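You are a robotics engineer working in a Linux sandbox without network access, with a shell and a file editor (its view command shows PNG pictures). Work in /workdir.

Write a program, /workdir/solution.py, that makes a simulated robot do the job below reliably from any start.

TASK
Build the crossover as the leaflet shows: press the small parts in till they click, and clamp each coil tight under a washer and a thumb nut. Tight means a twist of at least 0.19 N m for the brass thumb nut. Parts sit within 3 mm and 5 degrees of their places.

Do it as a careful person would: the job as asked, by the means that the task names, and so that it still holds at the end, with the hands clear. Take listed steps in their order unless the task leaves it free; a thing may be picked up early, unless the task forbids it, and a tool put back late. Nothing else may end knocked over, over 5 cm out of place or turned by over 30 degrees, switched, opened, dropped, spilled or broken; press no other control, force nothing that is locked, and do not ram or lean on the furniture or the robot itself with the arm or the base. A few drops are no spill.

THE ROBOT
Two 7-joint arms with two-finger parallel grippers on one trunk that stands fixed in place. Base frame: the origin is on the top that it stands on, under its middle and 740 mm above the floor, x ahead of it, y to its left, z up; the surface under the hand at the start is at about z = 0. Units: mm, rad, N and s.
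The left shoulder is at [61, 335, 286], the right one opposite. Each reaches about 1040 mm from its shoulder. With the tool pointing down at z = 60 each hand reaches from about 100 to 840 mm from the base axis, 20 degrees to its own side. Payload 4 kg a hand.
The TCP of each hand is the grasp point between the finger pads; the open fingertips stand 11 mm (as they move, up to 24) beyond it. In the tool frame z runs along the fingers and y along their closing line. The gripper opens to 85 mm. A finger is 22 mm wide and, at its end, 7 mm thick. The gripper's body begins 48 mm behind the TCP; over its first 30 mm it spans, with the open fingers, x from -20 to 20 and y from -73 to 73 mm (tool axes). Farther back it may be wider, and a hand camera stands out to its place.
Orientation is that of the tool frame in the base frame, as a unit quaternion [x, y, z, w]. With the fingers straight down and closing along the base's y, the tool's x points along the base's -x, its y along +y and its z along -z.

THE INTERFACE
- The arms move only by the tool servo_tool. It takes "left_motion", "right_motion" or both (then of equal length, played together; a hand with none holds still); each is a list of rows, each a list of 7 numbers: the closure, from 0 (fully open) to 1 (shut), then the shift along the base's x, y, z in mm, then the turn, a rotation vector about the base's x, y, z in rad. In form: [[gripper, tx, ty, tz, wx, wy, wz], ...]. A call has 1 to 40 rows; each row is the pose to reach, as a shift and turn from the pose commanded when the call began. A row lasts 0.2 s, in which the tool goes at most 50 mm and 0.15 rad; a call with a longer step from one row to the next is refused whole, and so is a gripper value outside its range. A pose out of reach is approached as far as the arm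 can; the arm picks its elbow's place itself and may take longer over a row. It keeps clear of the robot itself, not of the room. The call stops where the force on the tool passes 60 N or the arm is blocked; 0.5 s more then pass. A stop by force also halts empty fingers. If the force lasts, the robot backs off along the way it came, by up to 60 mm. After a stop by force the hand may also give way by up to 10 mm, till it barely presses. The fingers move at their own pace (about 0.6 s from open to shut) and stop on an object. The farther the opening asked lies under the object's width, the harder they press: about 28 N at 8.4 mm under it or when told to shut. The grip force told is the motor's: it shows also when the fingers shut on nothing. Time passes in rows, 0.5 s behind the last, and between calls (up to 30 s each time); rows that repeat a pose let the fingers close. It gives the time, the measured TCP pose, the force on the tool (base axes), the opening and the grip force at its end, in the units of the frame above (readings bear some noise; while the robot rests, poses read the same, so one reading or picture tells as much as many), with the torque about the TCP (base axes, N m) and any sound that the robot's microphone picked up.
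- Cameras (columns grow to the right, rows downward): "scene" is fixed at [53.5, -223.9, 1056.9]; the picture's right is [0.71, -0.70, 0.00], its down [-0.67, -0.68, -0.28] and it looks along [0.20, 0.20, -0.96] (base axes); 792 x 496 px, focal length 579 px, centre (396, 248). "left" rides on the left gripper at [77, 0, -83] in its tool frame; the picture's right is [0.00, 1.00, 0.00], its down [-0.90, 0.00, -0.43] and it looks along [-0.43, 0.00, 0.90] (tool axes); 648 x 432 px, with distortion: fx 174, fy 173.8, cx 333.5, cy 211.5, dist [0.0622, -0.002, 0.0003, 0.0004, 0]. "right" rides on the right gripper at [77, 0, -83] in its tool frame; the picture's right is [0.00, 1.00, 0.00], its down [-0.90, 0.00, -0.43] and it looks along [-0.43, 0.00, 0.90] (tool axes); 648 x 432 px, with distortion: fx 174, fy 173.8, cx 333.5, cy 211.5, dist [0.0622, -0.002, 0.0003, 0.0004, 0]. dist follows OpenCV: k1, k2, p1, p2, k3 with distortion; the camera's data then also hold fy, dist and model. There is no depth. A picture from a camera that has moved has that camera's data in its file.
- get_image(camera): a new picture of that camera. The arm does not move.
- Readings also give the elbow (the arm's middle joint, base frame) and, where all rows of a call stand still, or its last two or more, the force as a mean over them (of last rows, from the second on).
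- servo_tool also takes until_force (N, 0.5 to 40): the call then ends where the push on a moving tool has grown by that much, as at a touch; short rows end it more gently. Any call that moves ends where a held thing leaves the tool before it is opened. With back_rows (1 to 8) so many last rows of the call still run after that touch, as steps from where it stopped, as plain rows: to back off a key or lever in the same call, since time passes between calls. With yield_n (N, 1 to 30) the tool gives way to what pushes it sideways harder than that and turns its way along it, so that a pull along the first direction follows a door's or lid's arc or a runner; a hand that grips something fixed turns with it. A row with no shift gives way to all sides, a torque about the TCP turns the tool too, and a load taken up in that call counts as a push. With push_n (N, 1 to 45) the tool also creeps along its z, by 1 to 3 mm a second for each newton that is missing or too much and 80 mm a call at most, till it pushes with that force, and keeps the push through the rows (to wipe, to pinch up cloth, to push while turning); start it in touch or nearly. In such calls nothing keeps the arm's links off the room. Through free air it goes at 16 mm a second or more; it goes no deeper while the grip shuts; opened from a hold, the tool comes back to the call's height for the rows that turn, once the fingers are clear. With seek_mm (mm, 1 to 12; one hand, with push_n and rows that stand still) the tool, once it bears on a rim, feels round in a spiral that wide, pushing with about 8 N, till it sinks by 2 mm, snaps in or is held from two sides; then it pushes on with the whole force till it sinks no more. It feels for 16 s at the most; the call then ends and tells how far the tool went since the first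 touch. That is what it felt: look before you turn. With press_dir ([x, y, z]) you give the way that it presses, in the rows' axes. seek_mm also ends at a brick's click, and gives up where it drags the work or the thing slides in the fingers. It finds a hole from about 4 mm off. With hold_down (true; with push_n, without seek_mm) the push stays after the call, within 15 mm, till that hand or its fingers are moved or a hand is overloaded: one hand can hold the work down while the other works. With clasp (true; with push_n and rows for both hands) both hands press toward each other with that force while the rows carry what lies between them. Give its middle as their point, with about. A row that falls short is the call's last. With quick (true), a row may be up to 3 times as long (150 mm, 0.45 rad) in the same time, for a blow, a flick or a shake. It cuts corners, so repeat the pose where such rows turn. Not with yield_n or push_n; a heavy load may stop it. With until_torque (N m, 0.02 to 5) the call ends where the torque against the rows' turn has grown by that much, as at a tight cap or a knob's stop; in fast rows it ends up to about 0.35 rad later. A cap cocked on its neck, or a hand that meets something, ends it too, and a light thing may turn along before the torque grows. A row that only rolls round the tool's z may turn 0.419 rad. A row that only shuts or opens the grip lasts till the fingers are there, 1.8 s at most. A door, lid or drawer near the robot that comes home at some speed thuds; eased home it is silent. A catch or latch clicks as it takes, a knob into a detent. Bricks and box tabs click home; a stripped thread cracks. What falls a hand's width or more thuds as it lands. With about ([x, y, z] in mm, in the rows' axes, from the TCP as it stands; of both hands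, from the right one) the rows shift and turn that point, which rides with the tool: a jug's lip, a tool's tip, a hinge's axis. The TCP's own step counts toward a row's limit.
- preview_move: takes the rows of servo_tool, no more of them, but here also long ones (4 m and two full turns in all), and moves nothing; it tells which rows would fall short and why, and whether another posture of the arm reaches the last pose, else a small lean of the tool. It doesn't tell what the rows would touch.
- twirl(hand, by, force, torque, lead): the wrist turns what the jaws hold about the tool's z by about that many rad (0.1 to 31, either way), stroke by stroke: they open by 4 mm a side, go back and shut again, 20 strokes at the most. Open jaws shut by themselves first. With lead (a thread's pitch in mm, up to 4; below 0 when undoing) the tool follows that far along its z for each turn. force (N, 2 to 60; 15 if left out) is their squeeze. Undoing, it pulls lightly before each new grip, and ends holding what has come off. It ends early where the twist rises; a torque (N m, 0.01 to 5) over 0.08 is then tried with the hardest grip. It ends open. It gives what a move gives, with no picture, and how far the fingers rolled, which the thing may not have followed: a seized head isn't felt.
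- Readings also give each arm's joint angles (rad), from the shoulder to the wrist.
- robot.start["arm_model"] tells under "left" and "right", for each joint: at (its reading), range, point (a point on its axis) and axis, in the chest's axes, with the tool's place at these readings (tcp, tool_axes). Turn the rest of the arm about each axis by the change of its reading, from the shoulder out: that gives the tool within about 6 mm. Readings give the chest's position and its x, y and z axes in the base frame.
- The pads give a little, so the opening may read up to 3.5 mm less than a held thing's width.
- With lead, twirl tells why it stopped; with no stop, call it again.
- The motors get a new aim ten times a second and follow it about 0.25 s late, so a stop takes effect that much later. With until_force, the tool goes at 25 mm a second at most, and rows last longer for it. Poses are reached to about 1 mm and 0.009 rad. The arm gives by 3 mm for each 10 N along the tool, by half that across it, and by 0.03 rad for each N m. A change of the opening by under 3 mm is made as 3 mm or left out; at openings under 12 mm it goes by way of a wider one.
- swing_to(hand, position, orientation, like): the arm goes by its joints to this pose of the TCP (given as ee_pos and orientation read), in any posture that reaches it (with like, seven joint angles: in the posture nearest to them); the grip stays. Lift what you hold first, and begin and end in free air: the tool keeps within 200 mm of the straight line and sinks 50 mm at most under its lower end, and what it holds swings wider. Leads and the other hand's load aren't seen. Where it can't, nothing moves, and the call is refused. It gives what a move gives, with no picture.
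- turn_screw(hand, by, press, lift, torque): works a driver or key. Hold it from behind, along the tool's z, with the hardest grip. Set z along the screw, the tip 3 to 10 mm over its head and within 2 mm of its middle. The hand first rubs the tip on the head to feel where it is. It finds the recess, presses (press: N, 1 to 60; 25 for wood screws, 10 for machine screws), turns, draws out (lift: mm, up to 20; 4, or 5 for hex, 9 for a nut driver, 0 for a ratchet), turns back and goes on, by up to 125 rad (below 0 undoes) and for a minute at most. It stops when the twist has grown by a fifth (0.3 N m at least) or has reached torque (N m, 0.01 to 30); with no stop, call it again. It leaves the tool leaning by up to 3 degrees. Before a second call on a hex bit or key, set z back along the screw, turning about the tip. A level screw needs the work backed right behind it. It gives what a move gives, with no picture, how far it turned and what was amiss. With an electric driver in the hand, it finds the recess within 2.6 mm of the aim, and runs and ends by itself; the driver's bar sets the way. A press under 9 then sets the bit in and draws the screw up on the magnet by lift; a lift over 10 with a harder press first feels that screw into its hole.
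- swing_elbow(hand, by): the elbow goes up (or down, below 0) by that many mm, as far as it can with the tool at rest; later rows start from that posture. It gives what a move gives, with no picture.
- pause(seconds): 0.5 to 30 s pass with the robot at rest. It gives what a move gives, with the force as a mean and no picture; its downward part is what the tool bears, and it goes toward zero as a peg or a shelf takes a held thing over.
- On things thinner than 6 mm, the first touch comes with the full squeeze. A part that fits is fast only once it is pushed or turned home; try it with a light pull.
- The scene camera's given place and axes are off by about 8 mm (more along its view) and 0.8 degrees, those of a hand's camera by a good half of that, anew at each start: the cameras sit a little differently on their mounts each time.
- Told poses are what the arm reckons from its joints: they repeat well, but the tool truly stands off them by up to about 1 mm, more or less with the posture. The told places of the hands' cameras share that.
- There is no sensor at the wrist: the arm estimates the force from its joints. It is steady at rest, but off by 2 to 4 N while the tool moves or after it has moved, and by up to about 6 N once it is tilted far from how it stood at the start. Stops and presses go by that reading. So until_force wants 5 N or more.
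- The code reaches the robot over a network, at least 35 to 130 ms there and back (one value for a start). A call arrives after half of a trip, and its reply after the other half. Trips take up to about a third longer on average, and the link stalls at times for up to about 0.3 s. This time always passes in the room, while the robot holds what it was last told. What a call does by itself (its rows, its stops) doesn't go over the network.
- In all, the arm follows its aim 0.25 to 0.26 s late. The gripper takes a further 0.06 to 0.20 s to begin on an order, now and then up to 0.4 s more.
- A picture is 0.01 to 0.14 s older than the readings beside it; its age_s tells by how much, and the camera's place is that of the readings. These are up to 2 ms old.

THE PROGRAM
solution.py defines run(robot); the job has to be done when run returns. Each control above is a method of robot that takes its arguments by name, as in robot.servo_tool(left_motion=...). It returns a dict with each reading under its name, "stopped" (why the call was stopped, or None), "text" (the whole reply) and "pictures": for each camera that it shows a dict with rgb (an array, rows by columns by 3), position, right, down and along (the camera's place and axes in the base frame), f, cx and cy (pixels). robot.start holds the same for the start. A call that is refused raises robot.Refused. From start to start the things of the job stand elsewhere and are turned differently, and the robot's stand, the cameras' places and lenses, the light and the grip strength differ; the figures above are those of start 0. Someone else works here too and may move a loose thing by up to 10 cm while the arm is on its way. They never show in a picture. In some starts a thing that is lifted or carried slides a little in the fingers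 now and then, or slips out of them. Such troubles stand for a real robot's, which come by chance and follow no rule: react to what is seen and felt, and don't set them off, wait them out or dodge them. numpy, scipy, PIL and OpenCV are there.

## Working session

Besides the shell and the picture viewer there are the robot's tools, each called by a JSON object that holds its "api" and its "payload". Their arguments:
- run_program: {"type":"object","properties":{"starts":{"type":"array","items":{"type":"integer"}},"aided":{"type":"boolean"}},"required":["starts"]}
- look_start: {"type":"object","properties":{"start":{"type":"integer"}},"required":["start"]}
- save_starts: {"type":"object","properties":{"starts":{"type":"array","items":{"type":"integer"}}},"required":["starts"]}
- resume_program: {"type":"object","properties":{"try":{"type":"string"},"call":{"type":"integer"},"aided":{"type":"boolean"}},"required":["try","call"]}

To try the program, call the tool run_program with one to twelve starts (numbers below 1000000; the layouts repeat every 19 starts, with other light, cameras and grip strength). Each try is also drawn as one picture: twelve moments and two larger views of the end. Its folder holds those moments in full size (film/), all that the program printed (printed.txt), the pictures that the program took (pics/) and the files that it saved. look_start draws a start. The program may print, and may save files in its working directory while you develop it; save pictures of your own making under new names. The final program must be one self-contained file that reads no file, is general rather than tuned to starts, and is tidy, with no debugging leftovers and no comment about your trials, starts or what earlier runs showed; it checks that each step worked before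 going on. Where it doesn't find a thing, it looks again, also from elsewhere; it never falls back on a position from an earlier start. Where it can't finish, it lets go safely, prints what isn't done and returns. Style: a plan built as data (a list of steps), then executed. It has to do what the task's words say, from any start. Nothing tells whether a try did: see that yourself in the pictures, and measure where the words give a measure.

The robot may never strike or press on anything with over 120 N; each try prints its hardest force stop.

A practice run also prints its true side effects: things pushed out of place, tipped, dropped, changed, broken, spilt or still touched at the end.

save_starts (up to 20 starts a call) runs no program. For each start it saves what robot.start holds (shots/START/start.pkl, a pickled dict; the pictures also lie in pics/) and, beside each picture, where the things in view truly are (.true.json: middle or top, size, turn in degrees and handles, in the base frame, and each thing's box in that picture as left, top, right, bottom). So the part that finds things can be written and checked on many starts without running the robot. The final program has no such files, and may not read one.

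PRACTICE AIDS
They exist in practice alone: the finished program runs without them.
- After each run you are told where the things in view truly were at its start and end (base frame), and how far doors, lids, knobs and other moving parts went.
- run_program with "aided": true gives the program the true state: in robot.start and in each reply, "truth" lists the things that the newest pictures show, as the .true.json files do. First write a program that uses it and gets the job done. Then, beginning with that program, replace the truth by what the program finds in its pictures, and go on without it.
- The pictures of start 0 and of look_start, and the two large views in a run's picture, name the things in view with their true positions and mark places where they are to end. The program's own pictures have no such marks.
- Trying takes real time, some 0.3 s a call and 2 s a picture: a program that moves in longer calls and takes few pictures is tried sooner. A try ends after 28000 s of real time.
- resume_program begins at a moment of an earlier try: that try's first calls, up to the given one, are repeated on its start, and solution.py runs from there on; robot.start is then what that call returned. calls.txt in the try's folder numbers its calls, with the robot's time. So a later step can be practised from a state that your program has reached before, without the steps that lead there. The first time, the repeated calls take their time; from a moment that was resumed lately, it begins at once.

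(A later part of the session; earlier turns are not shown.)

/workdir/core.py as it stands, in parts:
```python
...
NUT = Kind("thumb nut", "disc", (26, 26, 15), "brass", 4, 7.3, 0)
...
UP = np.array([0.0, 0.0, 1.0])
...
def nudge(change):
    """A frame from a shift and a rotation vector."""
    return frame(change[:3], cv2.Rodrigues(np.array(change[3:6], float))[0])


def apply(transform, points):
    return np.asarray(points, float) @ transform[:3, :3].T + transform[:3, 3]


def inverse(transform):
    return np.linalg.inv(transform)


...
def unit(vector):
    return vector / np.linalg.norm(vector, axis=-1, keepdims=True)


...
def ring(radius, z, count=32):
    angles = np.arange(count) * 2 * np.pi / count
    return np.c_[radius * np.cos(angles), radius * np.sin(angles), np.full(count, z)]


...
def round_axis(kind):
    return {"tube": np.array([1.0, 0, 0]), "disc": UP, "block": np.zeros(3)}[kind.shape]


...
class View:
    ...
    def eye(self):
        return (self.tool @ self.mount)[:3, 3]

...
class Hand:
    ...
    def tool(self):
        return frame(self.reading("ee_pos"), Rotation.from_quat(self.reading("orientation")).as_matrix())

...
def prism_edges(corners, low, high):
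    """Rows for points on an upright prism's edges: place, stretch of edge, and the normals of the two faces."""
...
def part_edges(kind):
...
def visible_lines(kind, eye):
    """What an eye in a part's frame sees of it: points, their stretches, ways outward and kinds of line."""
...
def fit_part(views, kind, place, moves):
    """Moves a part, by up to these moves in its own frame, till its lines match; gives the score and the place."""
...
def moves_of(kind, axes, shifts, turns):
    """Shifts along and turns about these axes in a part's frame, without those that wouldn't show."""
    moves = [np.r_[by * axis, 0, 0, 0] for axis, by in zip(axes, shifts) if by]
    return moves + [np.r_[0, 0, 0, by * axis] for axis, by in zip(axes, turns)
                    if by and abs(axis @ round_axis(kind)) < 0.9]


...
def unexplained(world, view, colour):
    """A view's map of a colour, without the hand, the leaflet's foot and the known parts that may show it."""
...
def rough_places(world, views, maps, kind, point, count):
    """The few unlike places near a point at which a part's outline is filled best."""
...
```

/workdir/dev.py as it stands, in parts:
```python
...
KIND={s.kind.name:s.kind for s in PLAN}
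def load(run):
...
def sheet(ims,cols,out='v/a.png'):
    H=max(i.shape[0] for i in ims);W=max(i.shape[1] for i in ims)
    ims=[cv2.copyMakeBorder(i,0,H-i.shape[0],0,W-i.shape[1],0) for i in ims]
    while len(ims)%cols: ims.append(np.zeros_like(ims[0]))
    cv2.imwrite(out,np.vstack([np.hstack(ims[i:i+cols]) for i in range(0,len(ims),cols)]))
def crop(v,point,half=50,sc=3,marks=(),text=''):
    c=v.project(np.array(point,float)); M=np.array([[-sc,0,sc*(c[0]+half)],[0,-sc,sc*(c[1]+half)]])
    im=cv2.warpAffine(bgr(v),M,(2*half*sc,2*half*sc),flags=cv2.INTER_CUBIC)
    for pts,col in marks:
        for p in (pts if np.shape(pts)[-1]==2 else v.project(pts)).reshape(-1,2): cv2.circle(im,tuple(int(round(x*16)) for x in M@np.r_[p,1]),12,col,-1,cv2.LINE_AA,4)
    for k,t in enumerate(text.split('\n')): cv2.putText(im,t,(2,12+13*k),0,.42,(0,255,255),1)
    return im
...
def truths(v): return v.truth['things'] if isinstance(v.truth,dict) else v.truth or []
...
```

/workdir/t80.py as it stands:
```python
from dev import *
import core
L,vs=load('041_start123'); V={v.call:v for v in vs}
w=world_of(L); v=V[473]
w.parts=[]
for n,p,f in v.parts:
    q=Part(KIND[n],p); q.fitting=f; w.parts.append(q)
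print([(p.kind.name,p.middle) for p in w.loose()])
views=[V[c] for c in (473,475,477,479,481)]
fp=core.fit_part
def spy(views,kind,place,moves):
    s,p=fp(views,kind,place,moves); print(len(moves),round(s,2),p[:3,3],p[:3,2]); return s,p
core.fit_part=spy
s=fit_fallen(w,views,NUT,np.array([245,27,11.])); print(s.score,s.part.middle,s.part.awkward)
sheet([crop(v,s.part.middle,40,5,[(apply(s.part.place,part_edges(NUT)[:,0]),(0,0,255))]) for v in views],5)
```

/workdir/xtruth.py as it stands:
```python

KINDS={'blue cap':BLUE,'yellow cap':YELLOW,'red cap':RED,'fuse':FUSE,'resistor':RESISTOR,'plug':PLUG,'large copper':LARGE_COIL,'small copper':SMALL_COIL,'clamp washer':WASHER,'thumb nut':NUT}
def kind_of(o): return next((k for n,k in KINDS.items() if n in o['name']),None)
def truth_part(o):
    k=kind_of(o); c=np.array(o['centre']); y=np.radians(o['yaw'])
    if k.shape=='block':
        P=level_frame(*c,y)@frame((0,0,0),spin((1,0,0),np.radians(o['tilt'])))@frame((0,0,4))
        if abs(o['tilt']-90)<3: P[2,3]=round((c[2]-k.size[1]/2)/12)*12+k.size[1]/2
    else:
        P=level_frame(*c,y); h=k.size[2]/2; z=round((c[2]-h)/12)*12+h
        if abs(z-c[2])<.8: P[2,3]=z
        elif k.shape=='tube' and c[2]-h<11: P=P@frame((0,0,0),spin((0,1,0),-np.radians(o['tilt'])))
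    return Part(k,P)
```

View /workdir/v/a.png

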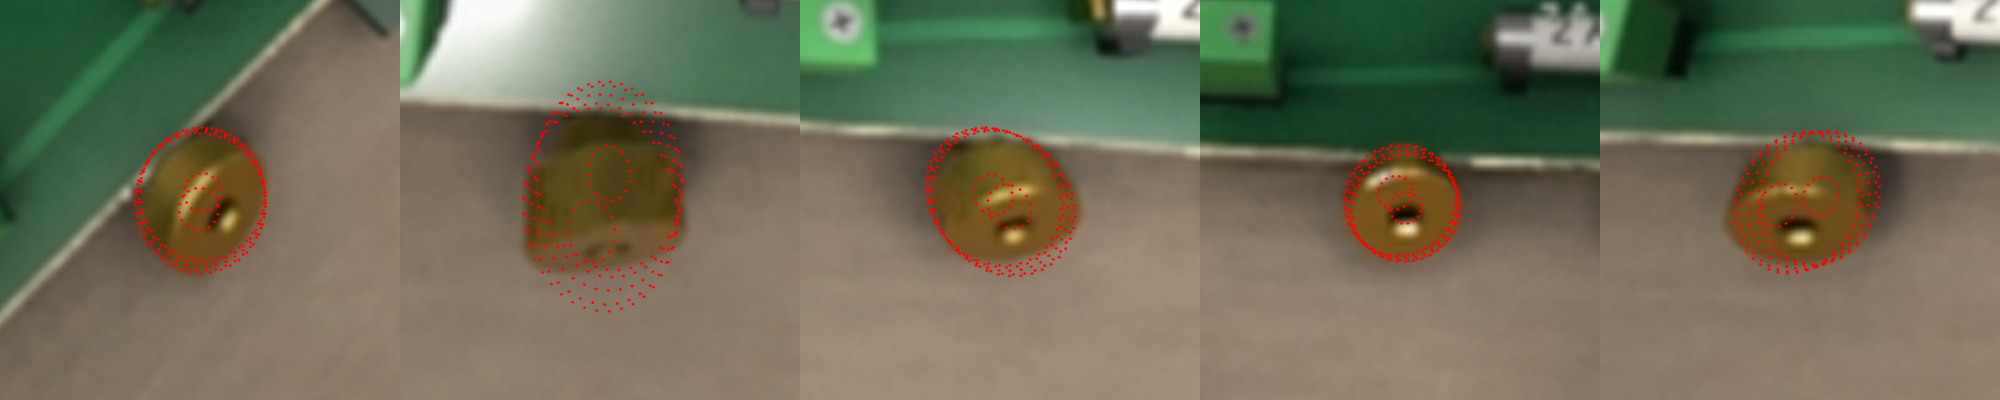

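```bash
cd /workdir && cat >> t80.py <<'E'
import time
core.fit_part=fp
maps=[unexplained(w,v,'brass') for v in views]; free=moves_of(NUT,np.eye(3),[3]*3,[.2]*3)
t=time.time(); P=rough_places(w,views,maps,NUT,np.array([245,27,11.]),60); print(len(P),time.time()-t)
R=[fit_part(views,NUT,p,free) for p in P]; print(time.time()-t)
for i,(s,p) in enumerate(R): print(i,round(s,2),P[i][:3,3],P[i][:3,2],'->',p[:3,3],p[:3,2])
s,p=max(R,key=lambda r:r[0])
sheet([crop(v,p[:3,3],40,5,[(apply(p,part_edges(NUT)[:,0]),(0,0,255))]) for v in views],5)
E
python3 t80.py | tail -n +12; grep -l drops.pkl *.py; cat xdrop.py
```

```text
48 0.4699845314025879
3.05365252494812
0 0.28 [245.  27.   9.] [0.95 0.31 0.  ] -> [247.63  28.16  10.65] [1.   0.04 0.06]
1 0.22 [245.  27.   9.] [0.81 0.59 0.  ] -> [245.68  27.95  10.67] [ 0.94  0.34 -0.08]
2 0.21 [245.  27.   9.] [-0.95  0.31  0.  ] -> [248.61  25.74  13.23] [-0.92  0.36 -0.13]
3 0.3 [245.  27.   9.] [0. 0. 1.] -> [244.27  26.79   9.29] [0.03 0.11 0.99]
4 0.27 [245.  27.  12.] [1. 0. 0.] -> [245.89  27.55  12.36] [ 0.99  0.12 -0.07]
5 0.17 [245.  27.   9.] [0.59 0.81 0.  ] -> [244.68  29.1    6.15] [ 0.53  0.81 -0.27]
6 0.21 [245.  27.   9.] [-0.81  0.59  0.  ] -> [247.62  24.95  13.2 ] [-0.87  0.49  0.05]
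7 0.42 [245.  27.  12.] [ 0.88  0.29 -0.38] -> [241.14  26.97  13.45] [ 0.79  0.12 -0.6 ]
8 0.41 [245.  27.  12.] [ 0.92  0.   -0.38] -> [241.35  26.89  13.43] [ 0.79  0.12 -0.6 ]
9 0.17 [245.  27.   9.] [-0.59  0.81  0.  ] -> [244.33  29.95   4.81] [-0.32  0.91 -0.26]
10 0.19 [245.  27.   9.] [0.31 0.95 0.  ] -> [245.69  29.45   7.7 ] [ 0.26  0.95 -0.16]
11 0.37 [245.  27.  12.] [ 0.75  0.54 -0.38] -> [241.68  26.49  12.81] [ 0.74  0.27 -0.61]
12 0.43 [245.  27.  12.] [-0.88  0.29  0.38] -> [246.49  27.33  11.09] [-0.83 -0.02  0.56]
13 0.21 [245.  30.   9.] [0. 1. 0.] -> [245.56  30.     4.76] [-0.18  0.95 -0.27]
14 0.21 [245.  27.   9.] [-0.31  0.95  0.  ] -> [245.42  30.05   4.82] [-0.14  0.95 -0.28]
15 0.28 [245.  27.  12.] [0.92 0.   0.38] -> [242.52  27.45  10.69] [0.83 0.02 0.56]
16 0.28 [245.  27.  12.] [0.88 0.29 0.38] -> [242.76  27.27  10.13] [0.82 0.05 0.57]
17 0.26 [245.  27.  12.] [-0.88  0.29 -0.38] -> [247.01  27.18  13.03] [-0.78  0.08 -0.62]
18 0.3 [245.  27.  12.] [ 0.54  0.75 -0.38] -> [242.16  26.06  13.27] [ 0.66  0.44 -0.61]
19 0.24 [245.  27.   9.] [ 0.29  0.88 -0.38] -> [244.56  26.68  10.15] [ 0.17  0.76 -0.62]
20 0.28 [245.  27.   9.] [-0.75  0.54  0.38] -> [246.51  26.05  10.6 ] [-0.71  0.33  0.62]
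21 0.27 [245.  27.  12.] [ 0.22  0.67 -0.71] -> [244.23  26.06  14.26] [ 0.13  0.47 -0.87]
22 0.31 [245.  27.   9.] [-0.31  0.22  0.92] -> [243.6   26.53  11.85] [-0.23  0.11  0.97]
23 0.31 [245.  27.  12.] [ 0.    0.38 -0.92] -> [243.79  27.24  14.77] [ 0.03  0.11 -0.99]
24 0.3 [245.  27.  12.] [0.   0.38 0.92] -> [244.51  26.72   9.17] [-0.02  0.17  0.98]
25 0.32 [245.  27.  12.] [-0.57  0.42  0.71] -> [246.02  26.47  10.84] [-0.57  0.23  0.78]
26 0.39 [245.  27.  12.] [ 0.71  0.   -0.71] -> [242.12  27.3   13.4 ] [ 0.71  0.08 -0.7 ]
27 0.3 [245.  27.  12.] [0.36 0.12 0.92] -> [241.74  27.24  10.57] [ 0.38 -0.05  0.92]
28 0.27 [245.  27.  12.] [-0.22  0.67 -0.71] -> [244.19  25.87  14.41] [ 0.11  0.52 -0.85]
29 0.27 [245.  27.   9.] [-0.67  0.22 -0.71] -> [247.16  27.7   12.31] [-0.78 -0.04 -0.62]
30 0.3 [245.  27.   9.] [0.22 0.31 0.92] -> [244.43  26.74   9.27] [0.03 0.12 0.99]
31 0.27 [245.  27.   9.] [0.75 0.54 0.38] -> [242.27  26.11  11.76] [0.83 0.39 0.4 ]
32 0.24 [245.  27.  12.] [-0.75  0.54 -0.38] -> [247.1   26.12  16.  ] [-0.71  0.33 -0.62]
33 0.3 [245.  27.  12.] [-0.31  0.22 -0.92] -> [243.15  27.04  14.87] [-0.04  0.13 -0.99]
34 0.27 [245.  27.  12.] [0.   0.71 0.71] -> [242.66  25.93  13.89] [0.05 0.53 0.84]
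35 0.28 [245.  27.  12.] [0.67 0.22 0.71] -> [242.76  27.29  10.32] [0.82 0.06 0.57]
36 0.23 [245.  27.   9.] [0.54 0.75 0.38] -> [242.18  25.83   8.27] [0.7  0.49 0.52]
37 0.27 [245.  27.  12.] [-0.57  0.42 -0.71] -> [246.54  26.93  14.21] [-0.52  0.16 -0.84]
38 0.26 [245.  27.   9.] [-0.54  0.75  0.38] -> [246.08  25.91  10.23] [-0.66  0.44  0.61]
39 0.31 [245.  27.   9.] [ 0.31  0.22 -0.92] -> [244.16  27.04  12.9 ] [ 0.29  0.06 -0.96]
40 0.4 [245.  27.  12.] [ 0.57  0.42 -0.71] -> [241.49  26.35  14.37] [ 0.77  0.24 -0.59]
41 0.26 [245.  27.  12.] [0.42 0.57 0.71] -> [242.06  25.4   12.55] [0.21 0.54 0.81]
42 0.2 [245.  27.   9.] [0.29 0.88 0.38] -> [243.15  25.48  10.34] [0.5  0.64 0.59]
43 0.23 [245.  27.   9.] [ 0.    0.92 -0.38] -> [244.71  26.99   7.92] [ 0.05  0.82 -0.57]
44 0.21 [245.  27.  12.] [-0.54  0.75 -0.38] -> [246.    25.79  14.15] [-0.59  0.52 -0.62]
45 0.23 [245.  27.   9.] [-0.29  0.88 -0.38] -> [245.75  28.07   4.57] [-0.31  0.81 -0.5 ]
46 0.21 [245.  27.   9.] [-0.29  0.88  0.38] -> [246.32  24.43   6.91] [-0.29  0.73  0.62]
47 0.19 [245.  27.   9.] [0.   0.92 0.38] -> [245.03  23.83   6.29] [0.11 0.79 0.6 ]
t59.py
t60.py
t61.py

# ---- stress: each part is let fall once over the board
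_over2, _dropped, _do3 = Builder.over_seat, set(), Builder.do
def _over3(self, hand, step):
    if step not in _dropped:
        _dropped.add(step); rng = np.random.default_rng(int(abs(hand.board[0, 3] * 1000)) + PLAN.index(step))
        for _ in range(20):
            at = apply(hand.board, (rng.uniform(-135, 135), rng.uniform(-90, 90), 0)); goals = seat_poses(step, hand.board, hand.held)
            goals = [np.r_[g[:2] + at[:2] - apply(hand.board, step.seat)[:2], g[2] - step.seat[2] + 82, g[3] + rng.uniform(-.8, .8), g[4] + rng.uniform(-.3, .1), rng.uniform(-.15, .15)] for g in goals]
            if self.travel(hand, goals, 5):
                _note('DROP', step.kind.name, apply(inverse(hand.board), (hand.tool @ hand.held)[:3, 3]).round())
                hand.set_opening(min(85, hand.opening + 20)); hand.set_opening(0)
    return _over2(self, hand, step)
Builder.over_seat = _over3
def _do4(self, step):
    try: _do3(self, step)
    except Failure as f: print('FAILED', step.kind.name, step.fitting, f); _note('FAILED', step.kind.name)
Builder.do = _do4
PLAN_ALL = PLAN
Builder.screw_on = Builder.slide_on
```

View /workdir/v/a.png

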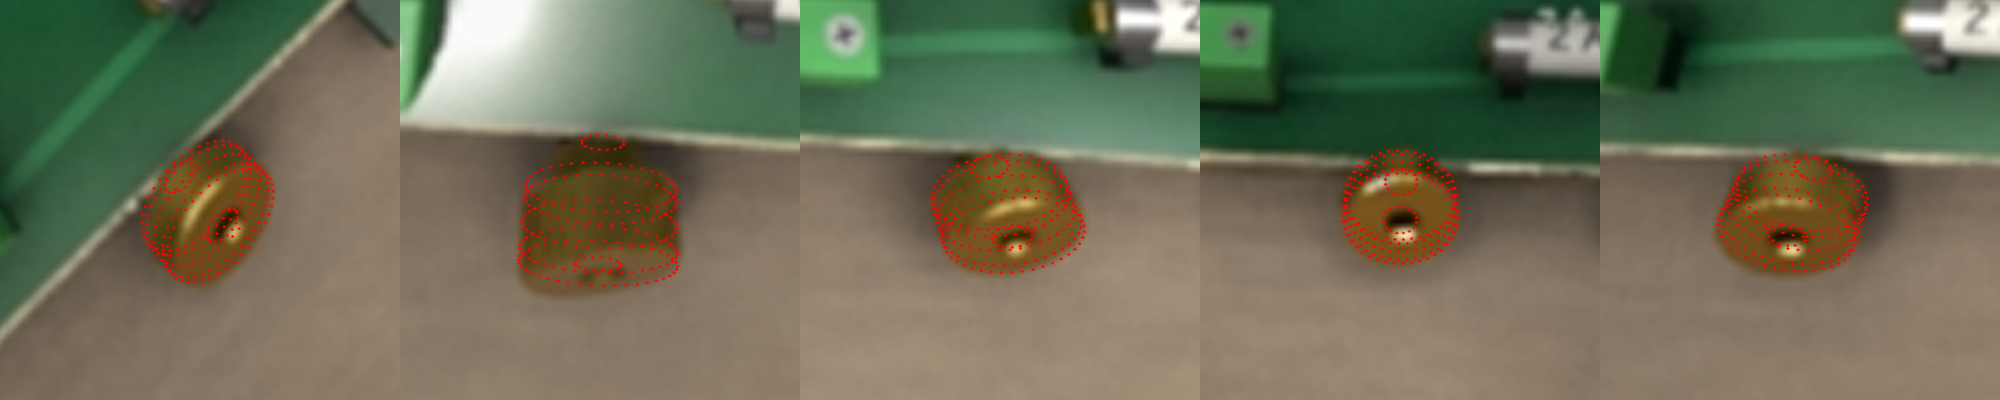

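```bash
cd /workdir && cat t59.py | head -40; echo ------; cat t61.py | head -40
```

```text
"""collects the stress drops of a batch: the views after each drop, the known parts and the truth"""
from dev import *
import re
def lazy(run):
    L=pickle.load(open(f'/workdir/runs/{run}/log.pkl','rb'))
    files=[f for f in sorted(glob.glob(f'/workdir/runs/{run}/pics/*.png'),key=lambda f:int(os.path.basename(f).split('_')[0])) if not os.path.basename(f).startswith('000')]
    files=files[len(files)-len(L['views']):]
    for d,f in zip(L['views'],files): d['file']=f; d['mount']=L['cal'][d['hand']][0]; d['bench']=L['bench'][d['hand']]
    return L
def view(d):
    v=View.__new__(View); v.__dict__.update(d); v.rgb=np.ascontiguousarray(cv2.imread(d['file'])[...,::-1]); return v
if __name__=='__main__':
    cases=[]
    for run in sorted(os.path.basename(p) for p in glob.glob('runs/033_start*')):
        L=lazy(run); txt=open(f'runs/{run}/trace.txt').read()
        for blk in re.split(r'\n(?=-- )',txt)[1:]:
            i=int(blk.split()[1]); kind=PLAN[i].kind
            if 'DROP' not in blk: continue
            call=int(re.search(r'\n(\d+) ',blk[blk.index('DROP'):])[1])
            D=[d for d in L['views'] if d['call']>call and d['step']==i]
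            D=D[:next((k for k,d in enumerate(D) if d['caller']!='look_over'),len(D))]
            if not D: continue
            known=[(n,p,f) for n,p,f in D[0]['parts']]
            T=[o for d in D[:60] for o in (d['truth']['things'] if isinstance(d['truth'],dict) else d['truth'] or []) if kind_of(o)==kind and all(np.linalg.norm(p[:3,3]-o['centre'])>7 for n,p,f in known if n==kind.name)]
            if not T: print(run,i,'no truth'); continue
            o=T[0]; P=np.array(o['centre'])
            eye=lambda d:(d['tool']@d['mount'])[:3,3]
            near=[]
            for d in sorted(D[:40],key=lambda d:np.linalg.norm((eye(d)-P)[:2])+.5*eye(d)[2]):
                if all(np.linalg.norm(eye(d)-eye(e))>30 for e in near): near.append(d)
            cases.append(dict(run=run,step=i,first=D[:5],near=near[:5],known=known,truth=o,board=L['cal']['left'][1],leaflet=L['leaflet']))
            print(run[-2:],i,kind.name,apply(inverse(L['cal']['left'][1]),P).round(),o['tilt'],int(np.linalg.norm((eye(near[0])-P)[:2])))
    pickle.dump(cases,open('drops.pkl','wb'))
------
from dev import *
from t59 import view
cases=pickle.load(open('drops.pkl','rb')); ims=[]
for c in [c for c in cases if c['step'] in (8,9)]:
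    kind=PLAN[c['step']].kind; w=World(c['board']); w.leaflet,w.leaflet_half=c['leaflet'],LEAFLET_HALF+6; P=np.array(c['truth']['centre'])
    for n,p,f in c['known']:
        q=Part(KIND[n],p); q.fitting=f; w.parts.append(q)
    U=[view(d) for d in c['near']]
    sc,q=fit_fallen(w,U,kind,P); cop=[unexplained(w,v,'copper') for v in U]; maps=[np.maximum(unexplained(w,v,'coil'),x) for v,x in zip(U,cop)]
    print(c['run'][-2:],c['step'],f"{sc:.2f} lines {fit_part(U,kind,q.place,sliding(kind,q.place,.1))[0]:.2f} fill {filling(U,maps,kind,q.place,[q.middle])[0]:.2f} copper {filling(U,cop,kind,q.place,[q.middle])[0]:.2f}")
    if (c['run'][-2:],c['step']) in (('72',8),('72',9),('74',9)):
        ims+=[crop(v,P,60,2,[(apply(q.place,body_points(kind)),(0,0,255))]) for v in U]
        for v,m,k in zip(U,maps,cop):
            u=View.__new__(View); u.__dict__.update(v.__dict__); u.rgb=np.dstack([m*255,m*255,(m-k)*255]); ims.append(crop(u,P,60,2))
sheet(ims,5)
```

```bash
cd /workdir && cat > t81.py <<'E'
from dev import *
import time
out=[]
for run in sorted(sum([glob.glob(f'runs/{r}*/log.pkl') for r in sys.argv[1:]],[])):
    run=run.split('/')[1]
    try: L,vs=load(run)
    except Exception as e: print(run,'skip',repr(e)[:60]); continue
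    for v in vs:
        if v.caller=='over_seat' and v.part: v.run=run; v.rgb=v.rgb.copy(); out.append(v)
pickle.dump(out,open('carried.pkl','wb')); print(len(out))
E
time python3 t81.py 030 031 033 034 040 041; ls -la carried.pkl
```

```text
709
-rw-r--r-- 1 agent agent 598244002 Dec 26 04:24 carried.pkl
real	2m35.026s
user	2m5.509s
sys	0m9.678s
```

```bash
cd /workdir && cat > t82.py <<'E'
from dev import *
from collections import defaultdict
VS=pickle.load(open('carried.pkl','rb')); R=defaultdict(list)
for v in VS:
    kind=KIND[v.part]; place=v.tool@v.held
    across=unit(np.cross(v.tool[:3,1],place[:3,3]-v.eye)); way=across*(1,1,10)
    sinking=np.r_[place[:3,:3].T@unit(way)*-np.sign(way[2]),0,0,0]
    firm=fit_part([v],kind,place,[.8*sinking])[0]
    score,slid=fit_part([v],kind,place@nudge(4*sinking),[2.4*sinking])
    base=max(firm,score)
    pitch=np.r_[0,0,0,v.held[1,:3]]
    if abs(v.held[1,:3]@round_axis(kind))>.9: continue
    fits=[(fit_part([v],kind,place@nudge(a*pitch),[4*sinking,.13*pitch])[0],a) for a in (-1,-.75,-.5,-.3,.3,.5,.75,1)]
    best,a=max(fits)
    tl=None
    if v.truth:
        o=min([o for o in truths(v) if kind_of(o)==kind],key=lambda o:np.linalg.norm(o['centre']-place[:3,3]),default=None); tl=o and o['tilt']
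    R[v.part].append((round(best-base,2),round(base,2),a,v.run[:3]+v.run[9:],v.call,tl))
for k,r in R.items():
    r.sort(key=lambda x:-x[0]); print(k,len(r),'base pct',np.percentile([x[1] for x in r],[0,5,50]),'gain pct',np.percentile([x[0] for x in r],[50,90])); 
    for x in r[:6]: print('    ',*x)
E
time python3 t82.py
```

```text
red capacitor 51 base pct [0.24 0.35 0.46] gain pct [0.02 0.08]
     0.26 0.24 0.3 03044 233 105
     0.13 0.35 0.3 03484 146 None
     0.11 0.32 0.3 040102 141 None
     0.09 0.4 0.3 03485 116 None
     0.08 0.47 0.3 03052 192 116
     0.08 0.45 0.3 03157 136 None
resistor 116 base pct [0.07 0.3  0.51] gain pct [0.02 0.17]
     0.4 0.14 -0.5 03043 776 90
     0.31 0.07 0.5 03043 541 6
     0.25 0.68 0.3 03481 177 None
     0.25 0.39 -0.3 041120 173 None
     0.24 0.22 -0.75 040106 188 None
     0.23 0.31 -0.3 041118 283 None
fuse 50 base pct [0.15 0.2  0.36] gain pct [-0.01  0.15]
     0.33 0.15 1 041123 252 None
     0.28 0.22 1 03491 260 None
     0.24 0.22 1 03488 420 None
     0.22 0.2 1 041113 290 None
     0.2 0.17 1 03163 362 None
     0.14 0.22 1 03044 536 22
terminal plug 103 base pct [0.3  0.47 0.67] gain pct [0.22 0.42]
     0.5 0.62 0.3 03487 389 None
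     0.49 0.48 0.3 03163 441 None
     0.48 0.62 0.3 03484 477 None
     0.46 0.68 0.3 03370 803 0
     0.46 0.65 0.3 03488 448 None
     0.43 0.68 0.3 03051 525 0
large coil 48 base pct [0.3  0.31 0.42] gain pct [-0.03  0.05]
     0.13 0.3 -0.5 03375 4785 0
     0.11 0.36 -0.3 03490 295 None
     0.09 0.3 -0.5 03043 1149 0
     0.08 0.37 -0.5 040102 331 None
     0.06 0.41 -0.5 03053 635 180
     0.05 0.34 -0.5 03487 411 None
small coil 50 base pct [0.27 0.28 0.38] gain pct [0.05 0.11]
     0.14 0.32 -0.75 03484 516 None
     0.13 0.27 -0.75 03044 1292 0
     0.12 0.27 -0.5 03044 1255 0
     0.12 0.29 -0.5 041122 428 None
     0.11 0.28 -0.75 03044 1218 0
     0.11 0.33 -0.5 03480 345 None
washer 95 base pct [0.31 0.35 0.48] gain pct [-0.07  0.01]
     0.05 0.36 0.3 03051 905 5
     0.05 0.45 0.3 03371 1867 0
     0.05 0.39 -0.5 03483 461 None
     0.04 0.41 0.3 040102 402 None
     0.04 0.34 0.3 040106 377 None
     0.04 0.42 0.3 041121 396 None
thumb nut 94 base pct [0.13 0.27 0.47] gain pct [-0.02  0.05]
     0.28 0.18 -0.3 03375 5664 13
     0.19 0.13 0.3 03048 1760 180
     0.14 0.24 0.5 03370 2831 180
     0.12 0.25 0.5 03048 1721 180
     0.11 0.3 0.75 03053 1123 180
     0.1 0.16 -0.3 041123 493 None
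blue capacitor 53 base pct [0.3  0.37 0.5 ] gain pct [0.04 0.14]
     0.16 0.33 -0.5 03048 136 136
     0.16 0.4 0.3 041122 74 None
     0.15 0.3 0.3 03374 145 62
     0.15 0.41 0.3 03484 75 None
     0.14 0.48 -0.75 03046 94 61
     0.14 0.4 0.3 041113 148 None
yellow capacitor 49 base pct [0.43 0.5  0.63] gain pct [0.   0.08]
     0.1 0.64 -0.5 03160 130 None
     0.08 0.67 -0.75 03049 146 27
     0.08 0.53 -0.75 03163 148 None
     0.08 0.43 -0.75 03484 103 None
     0.08 0.55 -0.75 040106 94 None
     0.08 0.69 -0.75 041122 155 None
real	1m3.236s
user	1m1.460s
sys	0m1.766s
```

```bash
cd /workdir && cat >> t82.py <<'E'
for k in ('thumb nut','washer','resistor','terminal plug','red capacitor'):
    print(k)
    for x in sorted(R[k],key=lambda x:x[1])[:14 if 'nut' in k else 6]: print('    ',*x)
N=sorted(R['thumb nut'],key=lambda x:x[1])[:12]+sorted(R['terminal plug'],key=lambda x:-x[0])[:6]; ims=[]
for x in N:
    v=next(v for v in VS if v.run[:3]+v.run[9:]==x[3] and v.call==x[4]); k=KIND[v.part]; p=v.tool@v.held
    pts=visible_lines(k,apply(inverse(p),v.eye))[0]
    ims.append(crop(v,p[:3,3],50,3,[(apply(p,pts),(0,0,255))],' '.join(map(str,x))))
sheet(ims,6)
E
python3 t82.py | tail -44; grep -n -A1 -E '^(1761|1762|1763|1764|1765|1722|1723|1724) ' runs/030_start48/trace.txt | cut -c1-200 | head -20
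```

```text
     0.08 0.69 -0.75 041122 155 None
thumb nut
     0.19 0.13 0.3 03048 1760 180
     0.1 0.16 -0.3 041123 493 None
     0.28 0.18 -0.3 03375 5664 13
     0.14 0.24 0.5 03370 2831 180
     0.12 0.25 0.5 03048 1721 180
     0.05 0.28 0.3 03374 4806 0
     0.11 0.3 0.75 03053 1123 180
     0.04 0.35 0.3 03372 1888 0
     0.02 0.35 0.3 040106 429 None
     0.03 0.36 0.3 03163 531 None
     -0.01 0.36 -0.3 03163 582 None
     -0.06 0.37 0.3 041119 433 None
     0.05 0.39 0.3 03052 1053 1
     0.03 0.39 0.3 03489 446 None
washer
     0.0 0.31 0.3 03046 1417 0
     -0.03 0.32 -0.5 03049 1194 0
     0.04 0.34 0.3 040106 377 None
     -0.0 0.34 -0.3 03154 387 None
     -0.05 0.34 -0.5 03374 4190 0
     0.05 0.36 0.3 03051 905 5
resistor
     0.31 0.07 0.5 03043 541 6
     0.4 0.14 -0.5 03043 776 90
     0.16 0.21 -0.3 03048 578 1
     0.24 0.22 -0.75 040106 188 None
     0.21 0.24 -0.3 03043 695 90
     0.17 0.29 0.3 03043 813 90
terminal plug
     0.22 0.3 -1 041114 288 None
     0.23 0.35 0.5 041119 271 None
     0.04 0.43 -0.75 03162 250 None
     0.04 0.45 0.3 03372 919 180
     0.03 0.45 -1 041119 231 None
     0.07 0.47 -1 03157 278 None
red capacitor
     0.26 0.24 0.3 03044 233 105
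     0.11 0.32 0.3 040102 141 None
     0.13 0.35 0.3 03484 146 None
     0.07 0.35 0.5 03163 171 None
     0.08 0.36 0.3 03374 874 143
     0.05 0.39 0.5 041116 131 None
1529:1722 5274.2 [0.8] r go<over_seat (1, array([ 1.,  0.,  0., -3.,  0.,  0.,  0.]))  -> [377.5   49.    85.8   -2.36  -0.    -0.  ] j7 -0.1 w 26.0 F [0.8, 0.8, 1.0] Tz -0.11   
1530-    GOAL thumb nut [377.2, 49.27, 74.74, -2.36, -0.0, 0.0]
1531:1723 5276.0 [2.4] r feel_to<feel_in<slide_on (5, array([  1.,   0.,   0., -12.,   0.,   0.,   0.])) {'until_force': 10} -> [376.9   48.5   80.8   -2.36  -0.    -0.  ] j7 -0.1 w 26.0 F [0.2, 0.9, 
1532:1724 5277.5 [2.4] r feel_to<feel_in<slide_on (3, array([ 1.  ,  0.  ,  0.  , -7.06, -0.  , -0.  ,  0.  ])) {'until_force': 10} -> [377.6   49.3   80.6   -2.36  -0.    -0.  ] j7 -0.1 w 26.0 F [-0.
1533-1725 5278.6 [1.4] r set_opening<let_go<slide_on<make_move (1, array([0.59, 0.  , 0.  , 0.  , 0.  , 0.  , 0.  ]))  -> [377.6   49.3   80.5   -2.36   0.    -0.  ] j7 -0.1 w 34.7 F [0.0, 1.2, 0.8] T
--
1573:1761 5355.3 [0.8] r go<over_seat (1, array([ 1.,  0.,  0., -3.,  0.,  0.,  0.]))  -> [ 382.7  -113.4    79.9    -2.76   -0.      0.  ] j7 -0.2 w 25.5 F [0.3, 1.1, 2.2] Tz -0.06   
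1574-    GOAL thumb nut [382.52, -112.96, 68.94, -2.75, -0.0, 0.0]
1575:1762 5357.1 [2.3] r feel_to<feel_in<slide_on (5, array([  1.,   0.,   0., -12.,   0.,   0.,   0.])) {'until_force': 10} -> [ 382.4  -113.5    74.7    -2.76   -0.      0.  ] j7 -0.2 w 25.5 F [0.6,
1576:1763 5358.5 [2.2] r feel_to<feel_in<slide_on (3, array([ 1.  ,  0.  ,  0.  , -6.76,  0.  ,  0.  ,  0.  ])) {'until_force': 10} -> [ 382.6  -113.3    74.3    -2.74   -0.01    0.  ] j7 -0.2 w 25.5 
1577:1764 5359.5 [1.1] r set_opening<let_go<slide_on<make_move (1, array([0.59, 0.  , 0.  , 0.  , 0.  , 0.  , 0.  ]))  -> [ 382.6  -113.4    74.2    -2.74   -0.01    0.  ] j7 -0.2 w 34.7 F [0.4, 0.9, 
1578:1765 5360.8 [0.7] r rise<free_hands<stand_clear<run (3, array([ 0.59,  0.  , -0.1 , 30.7 ,  0.  ,  0.  ,  0.  ]))  -> [ 382.2  -113.3   104.9    -2.74   -0.01    0.  ] j7 -0.2 w 34.7 F [0.0, 0.4,
1579-1766 5363.5 [1.5] r swing<drive<park<stand_clear<run None  -> [ 469.   -394.3   212.7     2.89   -0.      0.  ] j7 -0.1 w 34.7 F [0.7, 1.4, 1.8] Tz -0.24   
```

View /workdir/v/a.png

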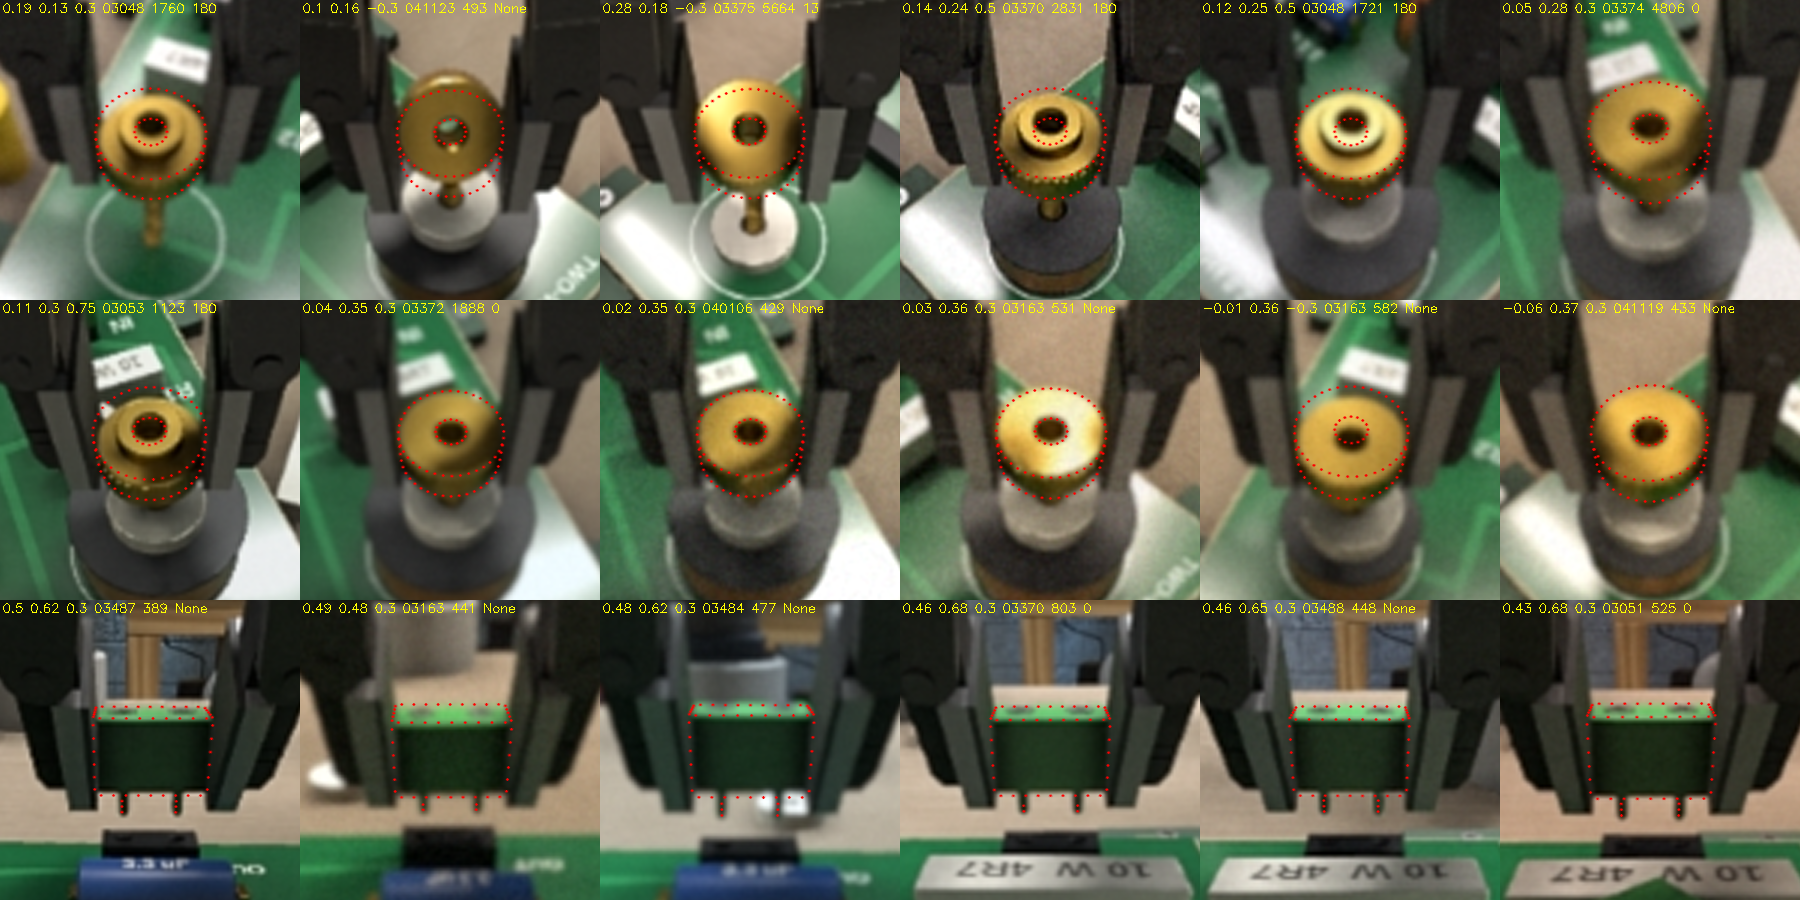

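```bash
cd /workdir && cat t60.py; cat > t83.py <<'E'
from dev import *
VS=[v for v in pickle.load(open('carried.pkl','rb')) if v.part=='thumb nut']
pickle.dump(VS,open('carried_nut.pkl','wb'))
E
python3 t83.py; cat > t84.py <<'E'
from dev import *
import core
VS=pickle.load(open('carried_nut.pkl','rb'))
U=[v for v in VS if (v.run[:3]+v.run[9:],v.call) in (('03048',1760),('03048',1721),('03370',2831),('03053',1123))]
base=core.part_edges(NUT); ims=[]
for r in (6,6.5,7,7.5,8):
  for hub in (5,6,7):
    E=np.vstack([prism_edges(ring(13,0,40),-7.5+hub,7.5),base[-32:],[(p*r-7.5*UP,np.cross(UP,p)*4,-UP,-UP) for p in ring(1,0,24)]])
    core.part_edges=lambda k:E; out=[]
    for v in U:
        p=v.tool@v.held@nudge([0,0,0,np.pi,0,0]); ax=(inverse(v.tool)@p)[:3,:3]
        s,p=fit_part([v],NUT,p,moves_of(NUT,ax,(3,1,3),(0,0,0))); out.append(round(s,2))
        if (r,hub)==(7,6): ims.append(crop(v,p[:3,3],40,5,[(apply(p,visible_lines(NUT,apply(inverse(p),v.eye))[0]),(0,0,255))]))
    print(r,hub,out)
sheet(ims,4)
E
python3 t84.py
```

```text
"""t60.py HALF [steps]: leads and fits on the collected drops"""
from dev import *
from t59 import view
import time
cases=pickle.load(open('drops.pkl','rb')); steps=[int(a) for a in sys.argv[2:]] or range(14)
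for c in [c for c in cases if c['step'] in steps][int(sys.argv[1])::2]:
    kind=PLAN[c['step']].kind; w=World(c['board']); w.leaflet,w.leaflet_half=c['leaflet'],LEAFLET_HALF+6; P=np.array(c['truth']['centre'])
    for n,p,f in c['known']:
        q=Part(KIND[n],p); q.fitting=f; w.parts.append(q)
    t=time.time(); V=[view(d) for d in c['first']]; U=[view(d) for d in c['near']]
    pts=leads(w,V,kind); mid=lambda q:apply(q.place,[0,0,-4 if kind.pitch else 0])
    tag=''.join('*' if np.linalg.norm(p-P)<20 else '-' for p in pts); out=[]
    for x in [next((p for p in pts if np.linalg.norm(p-P)<20),P+(4,-4,3))]:
        sc,q=fit_fallen(w,U,kind,x); tilt=np.degrees(np.arccos(np.clip(q.place[2,2],-1,1)))
        out.append(f"{sc:.2f}{'a'*int(q.awkward)} off {np.linalg.norm(mid(q)-P):.1f} tilt {tilt:.0f}/{c['truth']['tilt']}")
    bad=[f"{fit_fallen(w,V,kind,x).score:.2f}" for x in pts if np.linalg.norm(x-P)>=20][:2]
    print(c['run'][-2:],c['step'],kind.name[:9],apply(inverse(w.board),P).round(),int(np.linalg.norm((V[0].eye-P)[:2])),f'[{tag}]',*out,bad or '',f'{time.time()-t:.0f}s',flush=True)
6 5 [np.float64(0.21), np.float64(0.15), np.float64(0.18), np.float64(0.16)]
6 6 [np.float64(0.2), np.float64(0.12), np.float64(0.16), np.float64(0.16)]
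6 7 [np.float64(0.23), np.float64(0.14), np.float64(0.18), np.float64(0.16)]
6.5 5 [np.float64(0.24), np.float64(0.16), np.float64(0.27), np.float64(0.24)]
6.5 6 [np.float64(0.23), np.float64(0.15), np.float64(0.26), np.float64(0.27)]
6.5 7 [np.float64(0.23), np.float64(0.13), np.float64(0.19), np.float64(0.2)]
7 5 [np.float64(0.31), np.float64(0.22), np.float64(0.38), np.float64(0.36)]
7 6 [np.float64(0.31), np.float64(0.23), np.float64(0.39), np.float64(0.36)]
7 7 [np.float64(0.29), np.float64(0.21), np.float64(0.34), np.float64(0.34)]
7.5 5 [np.float64(0.33), np.float64(0.26), np.float64(0.42), np.float64(0.41)]
7.5 6 [np.float64(0.34), np.float64(0.28), np.float64(0.43), np.float64(0.41)]
7.5 7 [np.float64(0.33), np.float64(0.27), np.float64(0.4), np.float64(0.4)]
8 5 [np.float64(0.36), np.float64(0.28), np.float64(0.45), np.float64(0.4)]
8 6 [np.float64(0.36), np.float64(0.29), np.float64(0.44), np.float64(0.41)]
8 7 [np.float64(0.35), np.float64(0.29), np.float64(0.42), np.float64(0.39)]
```

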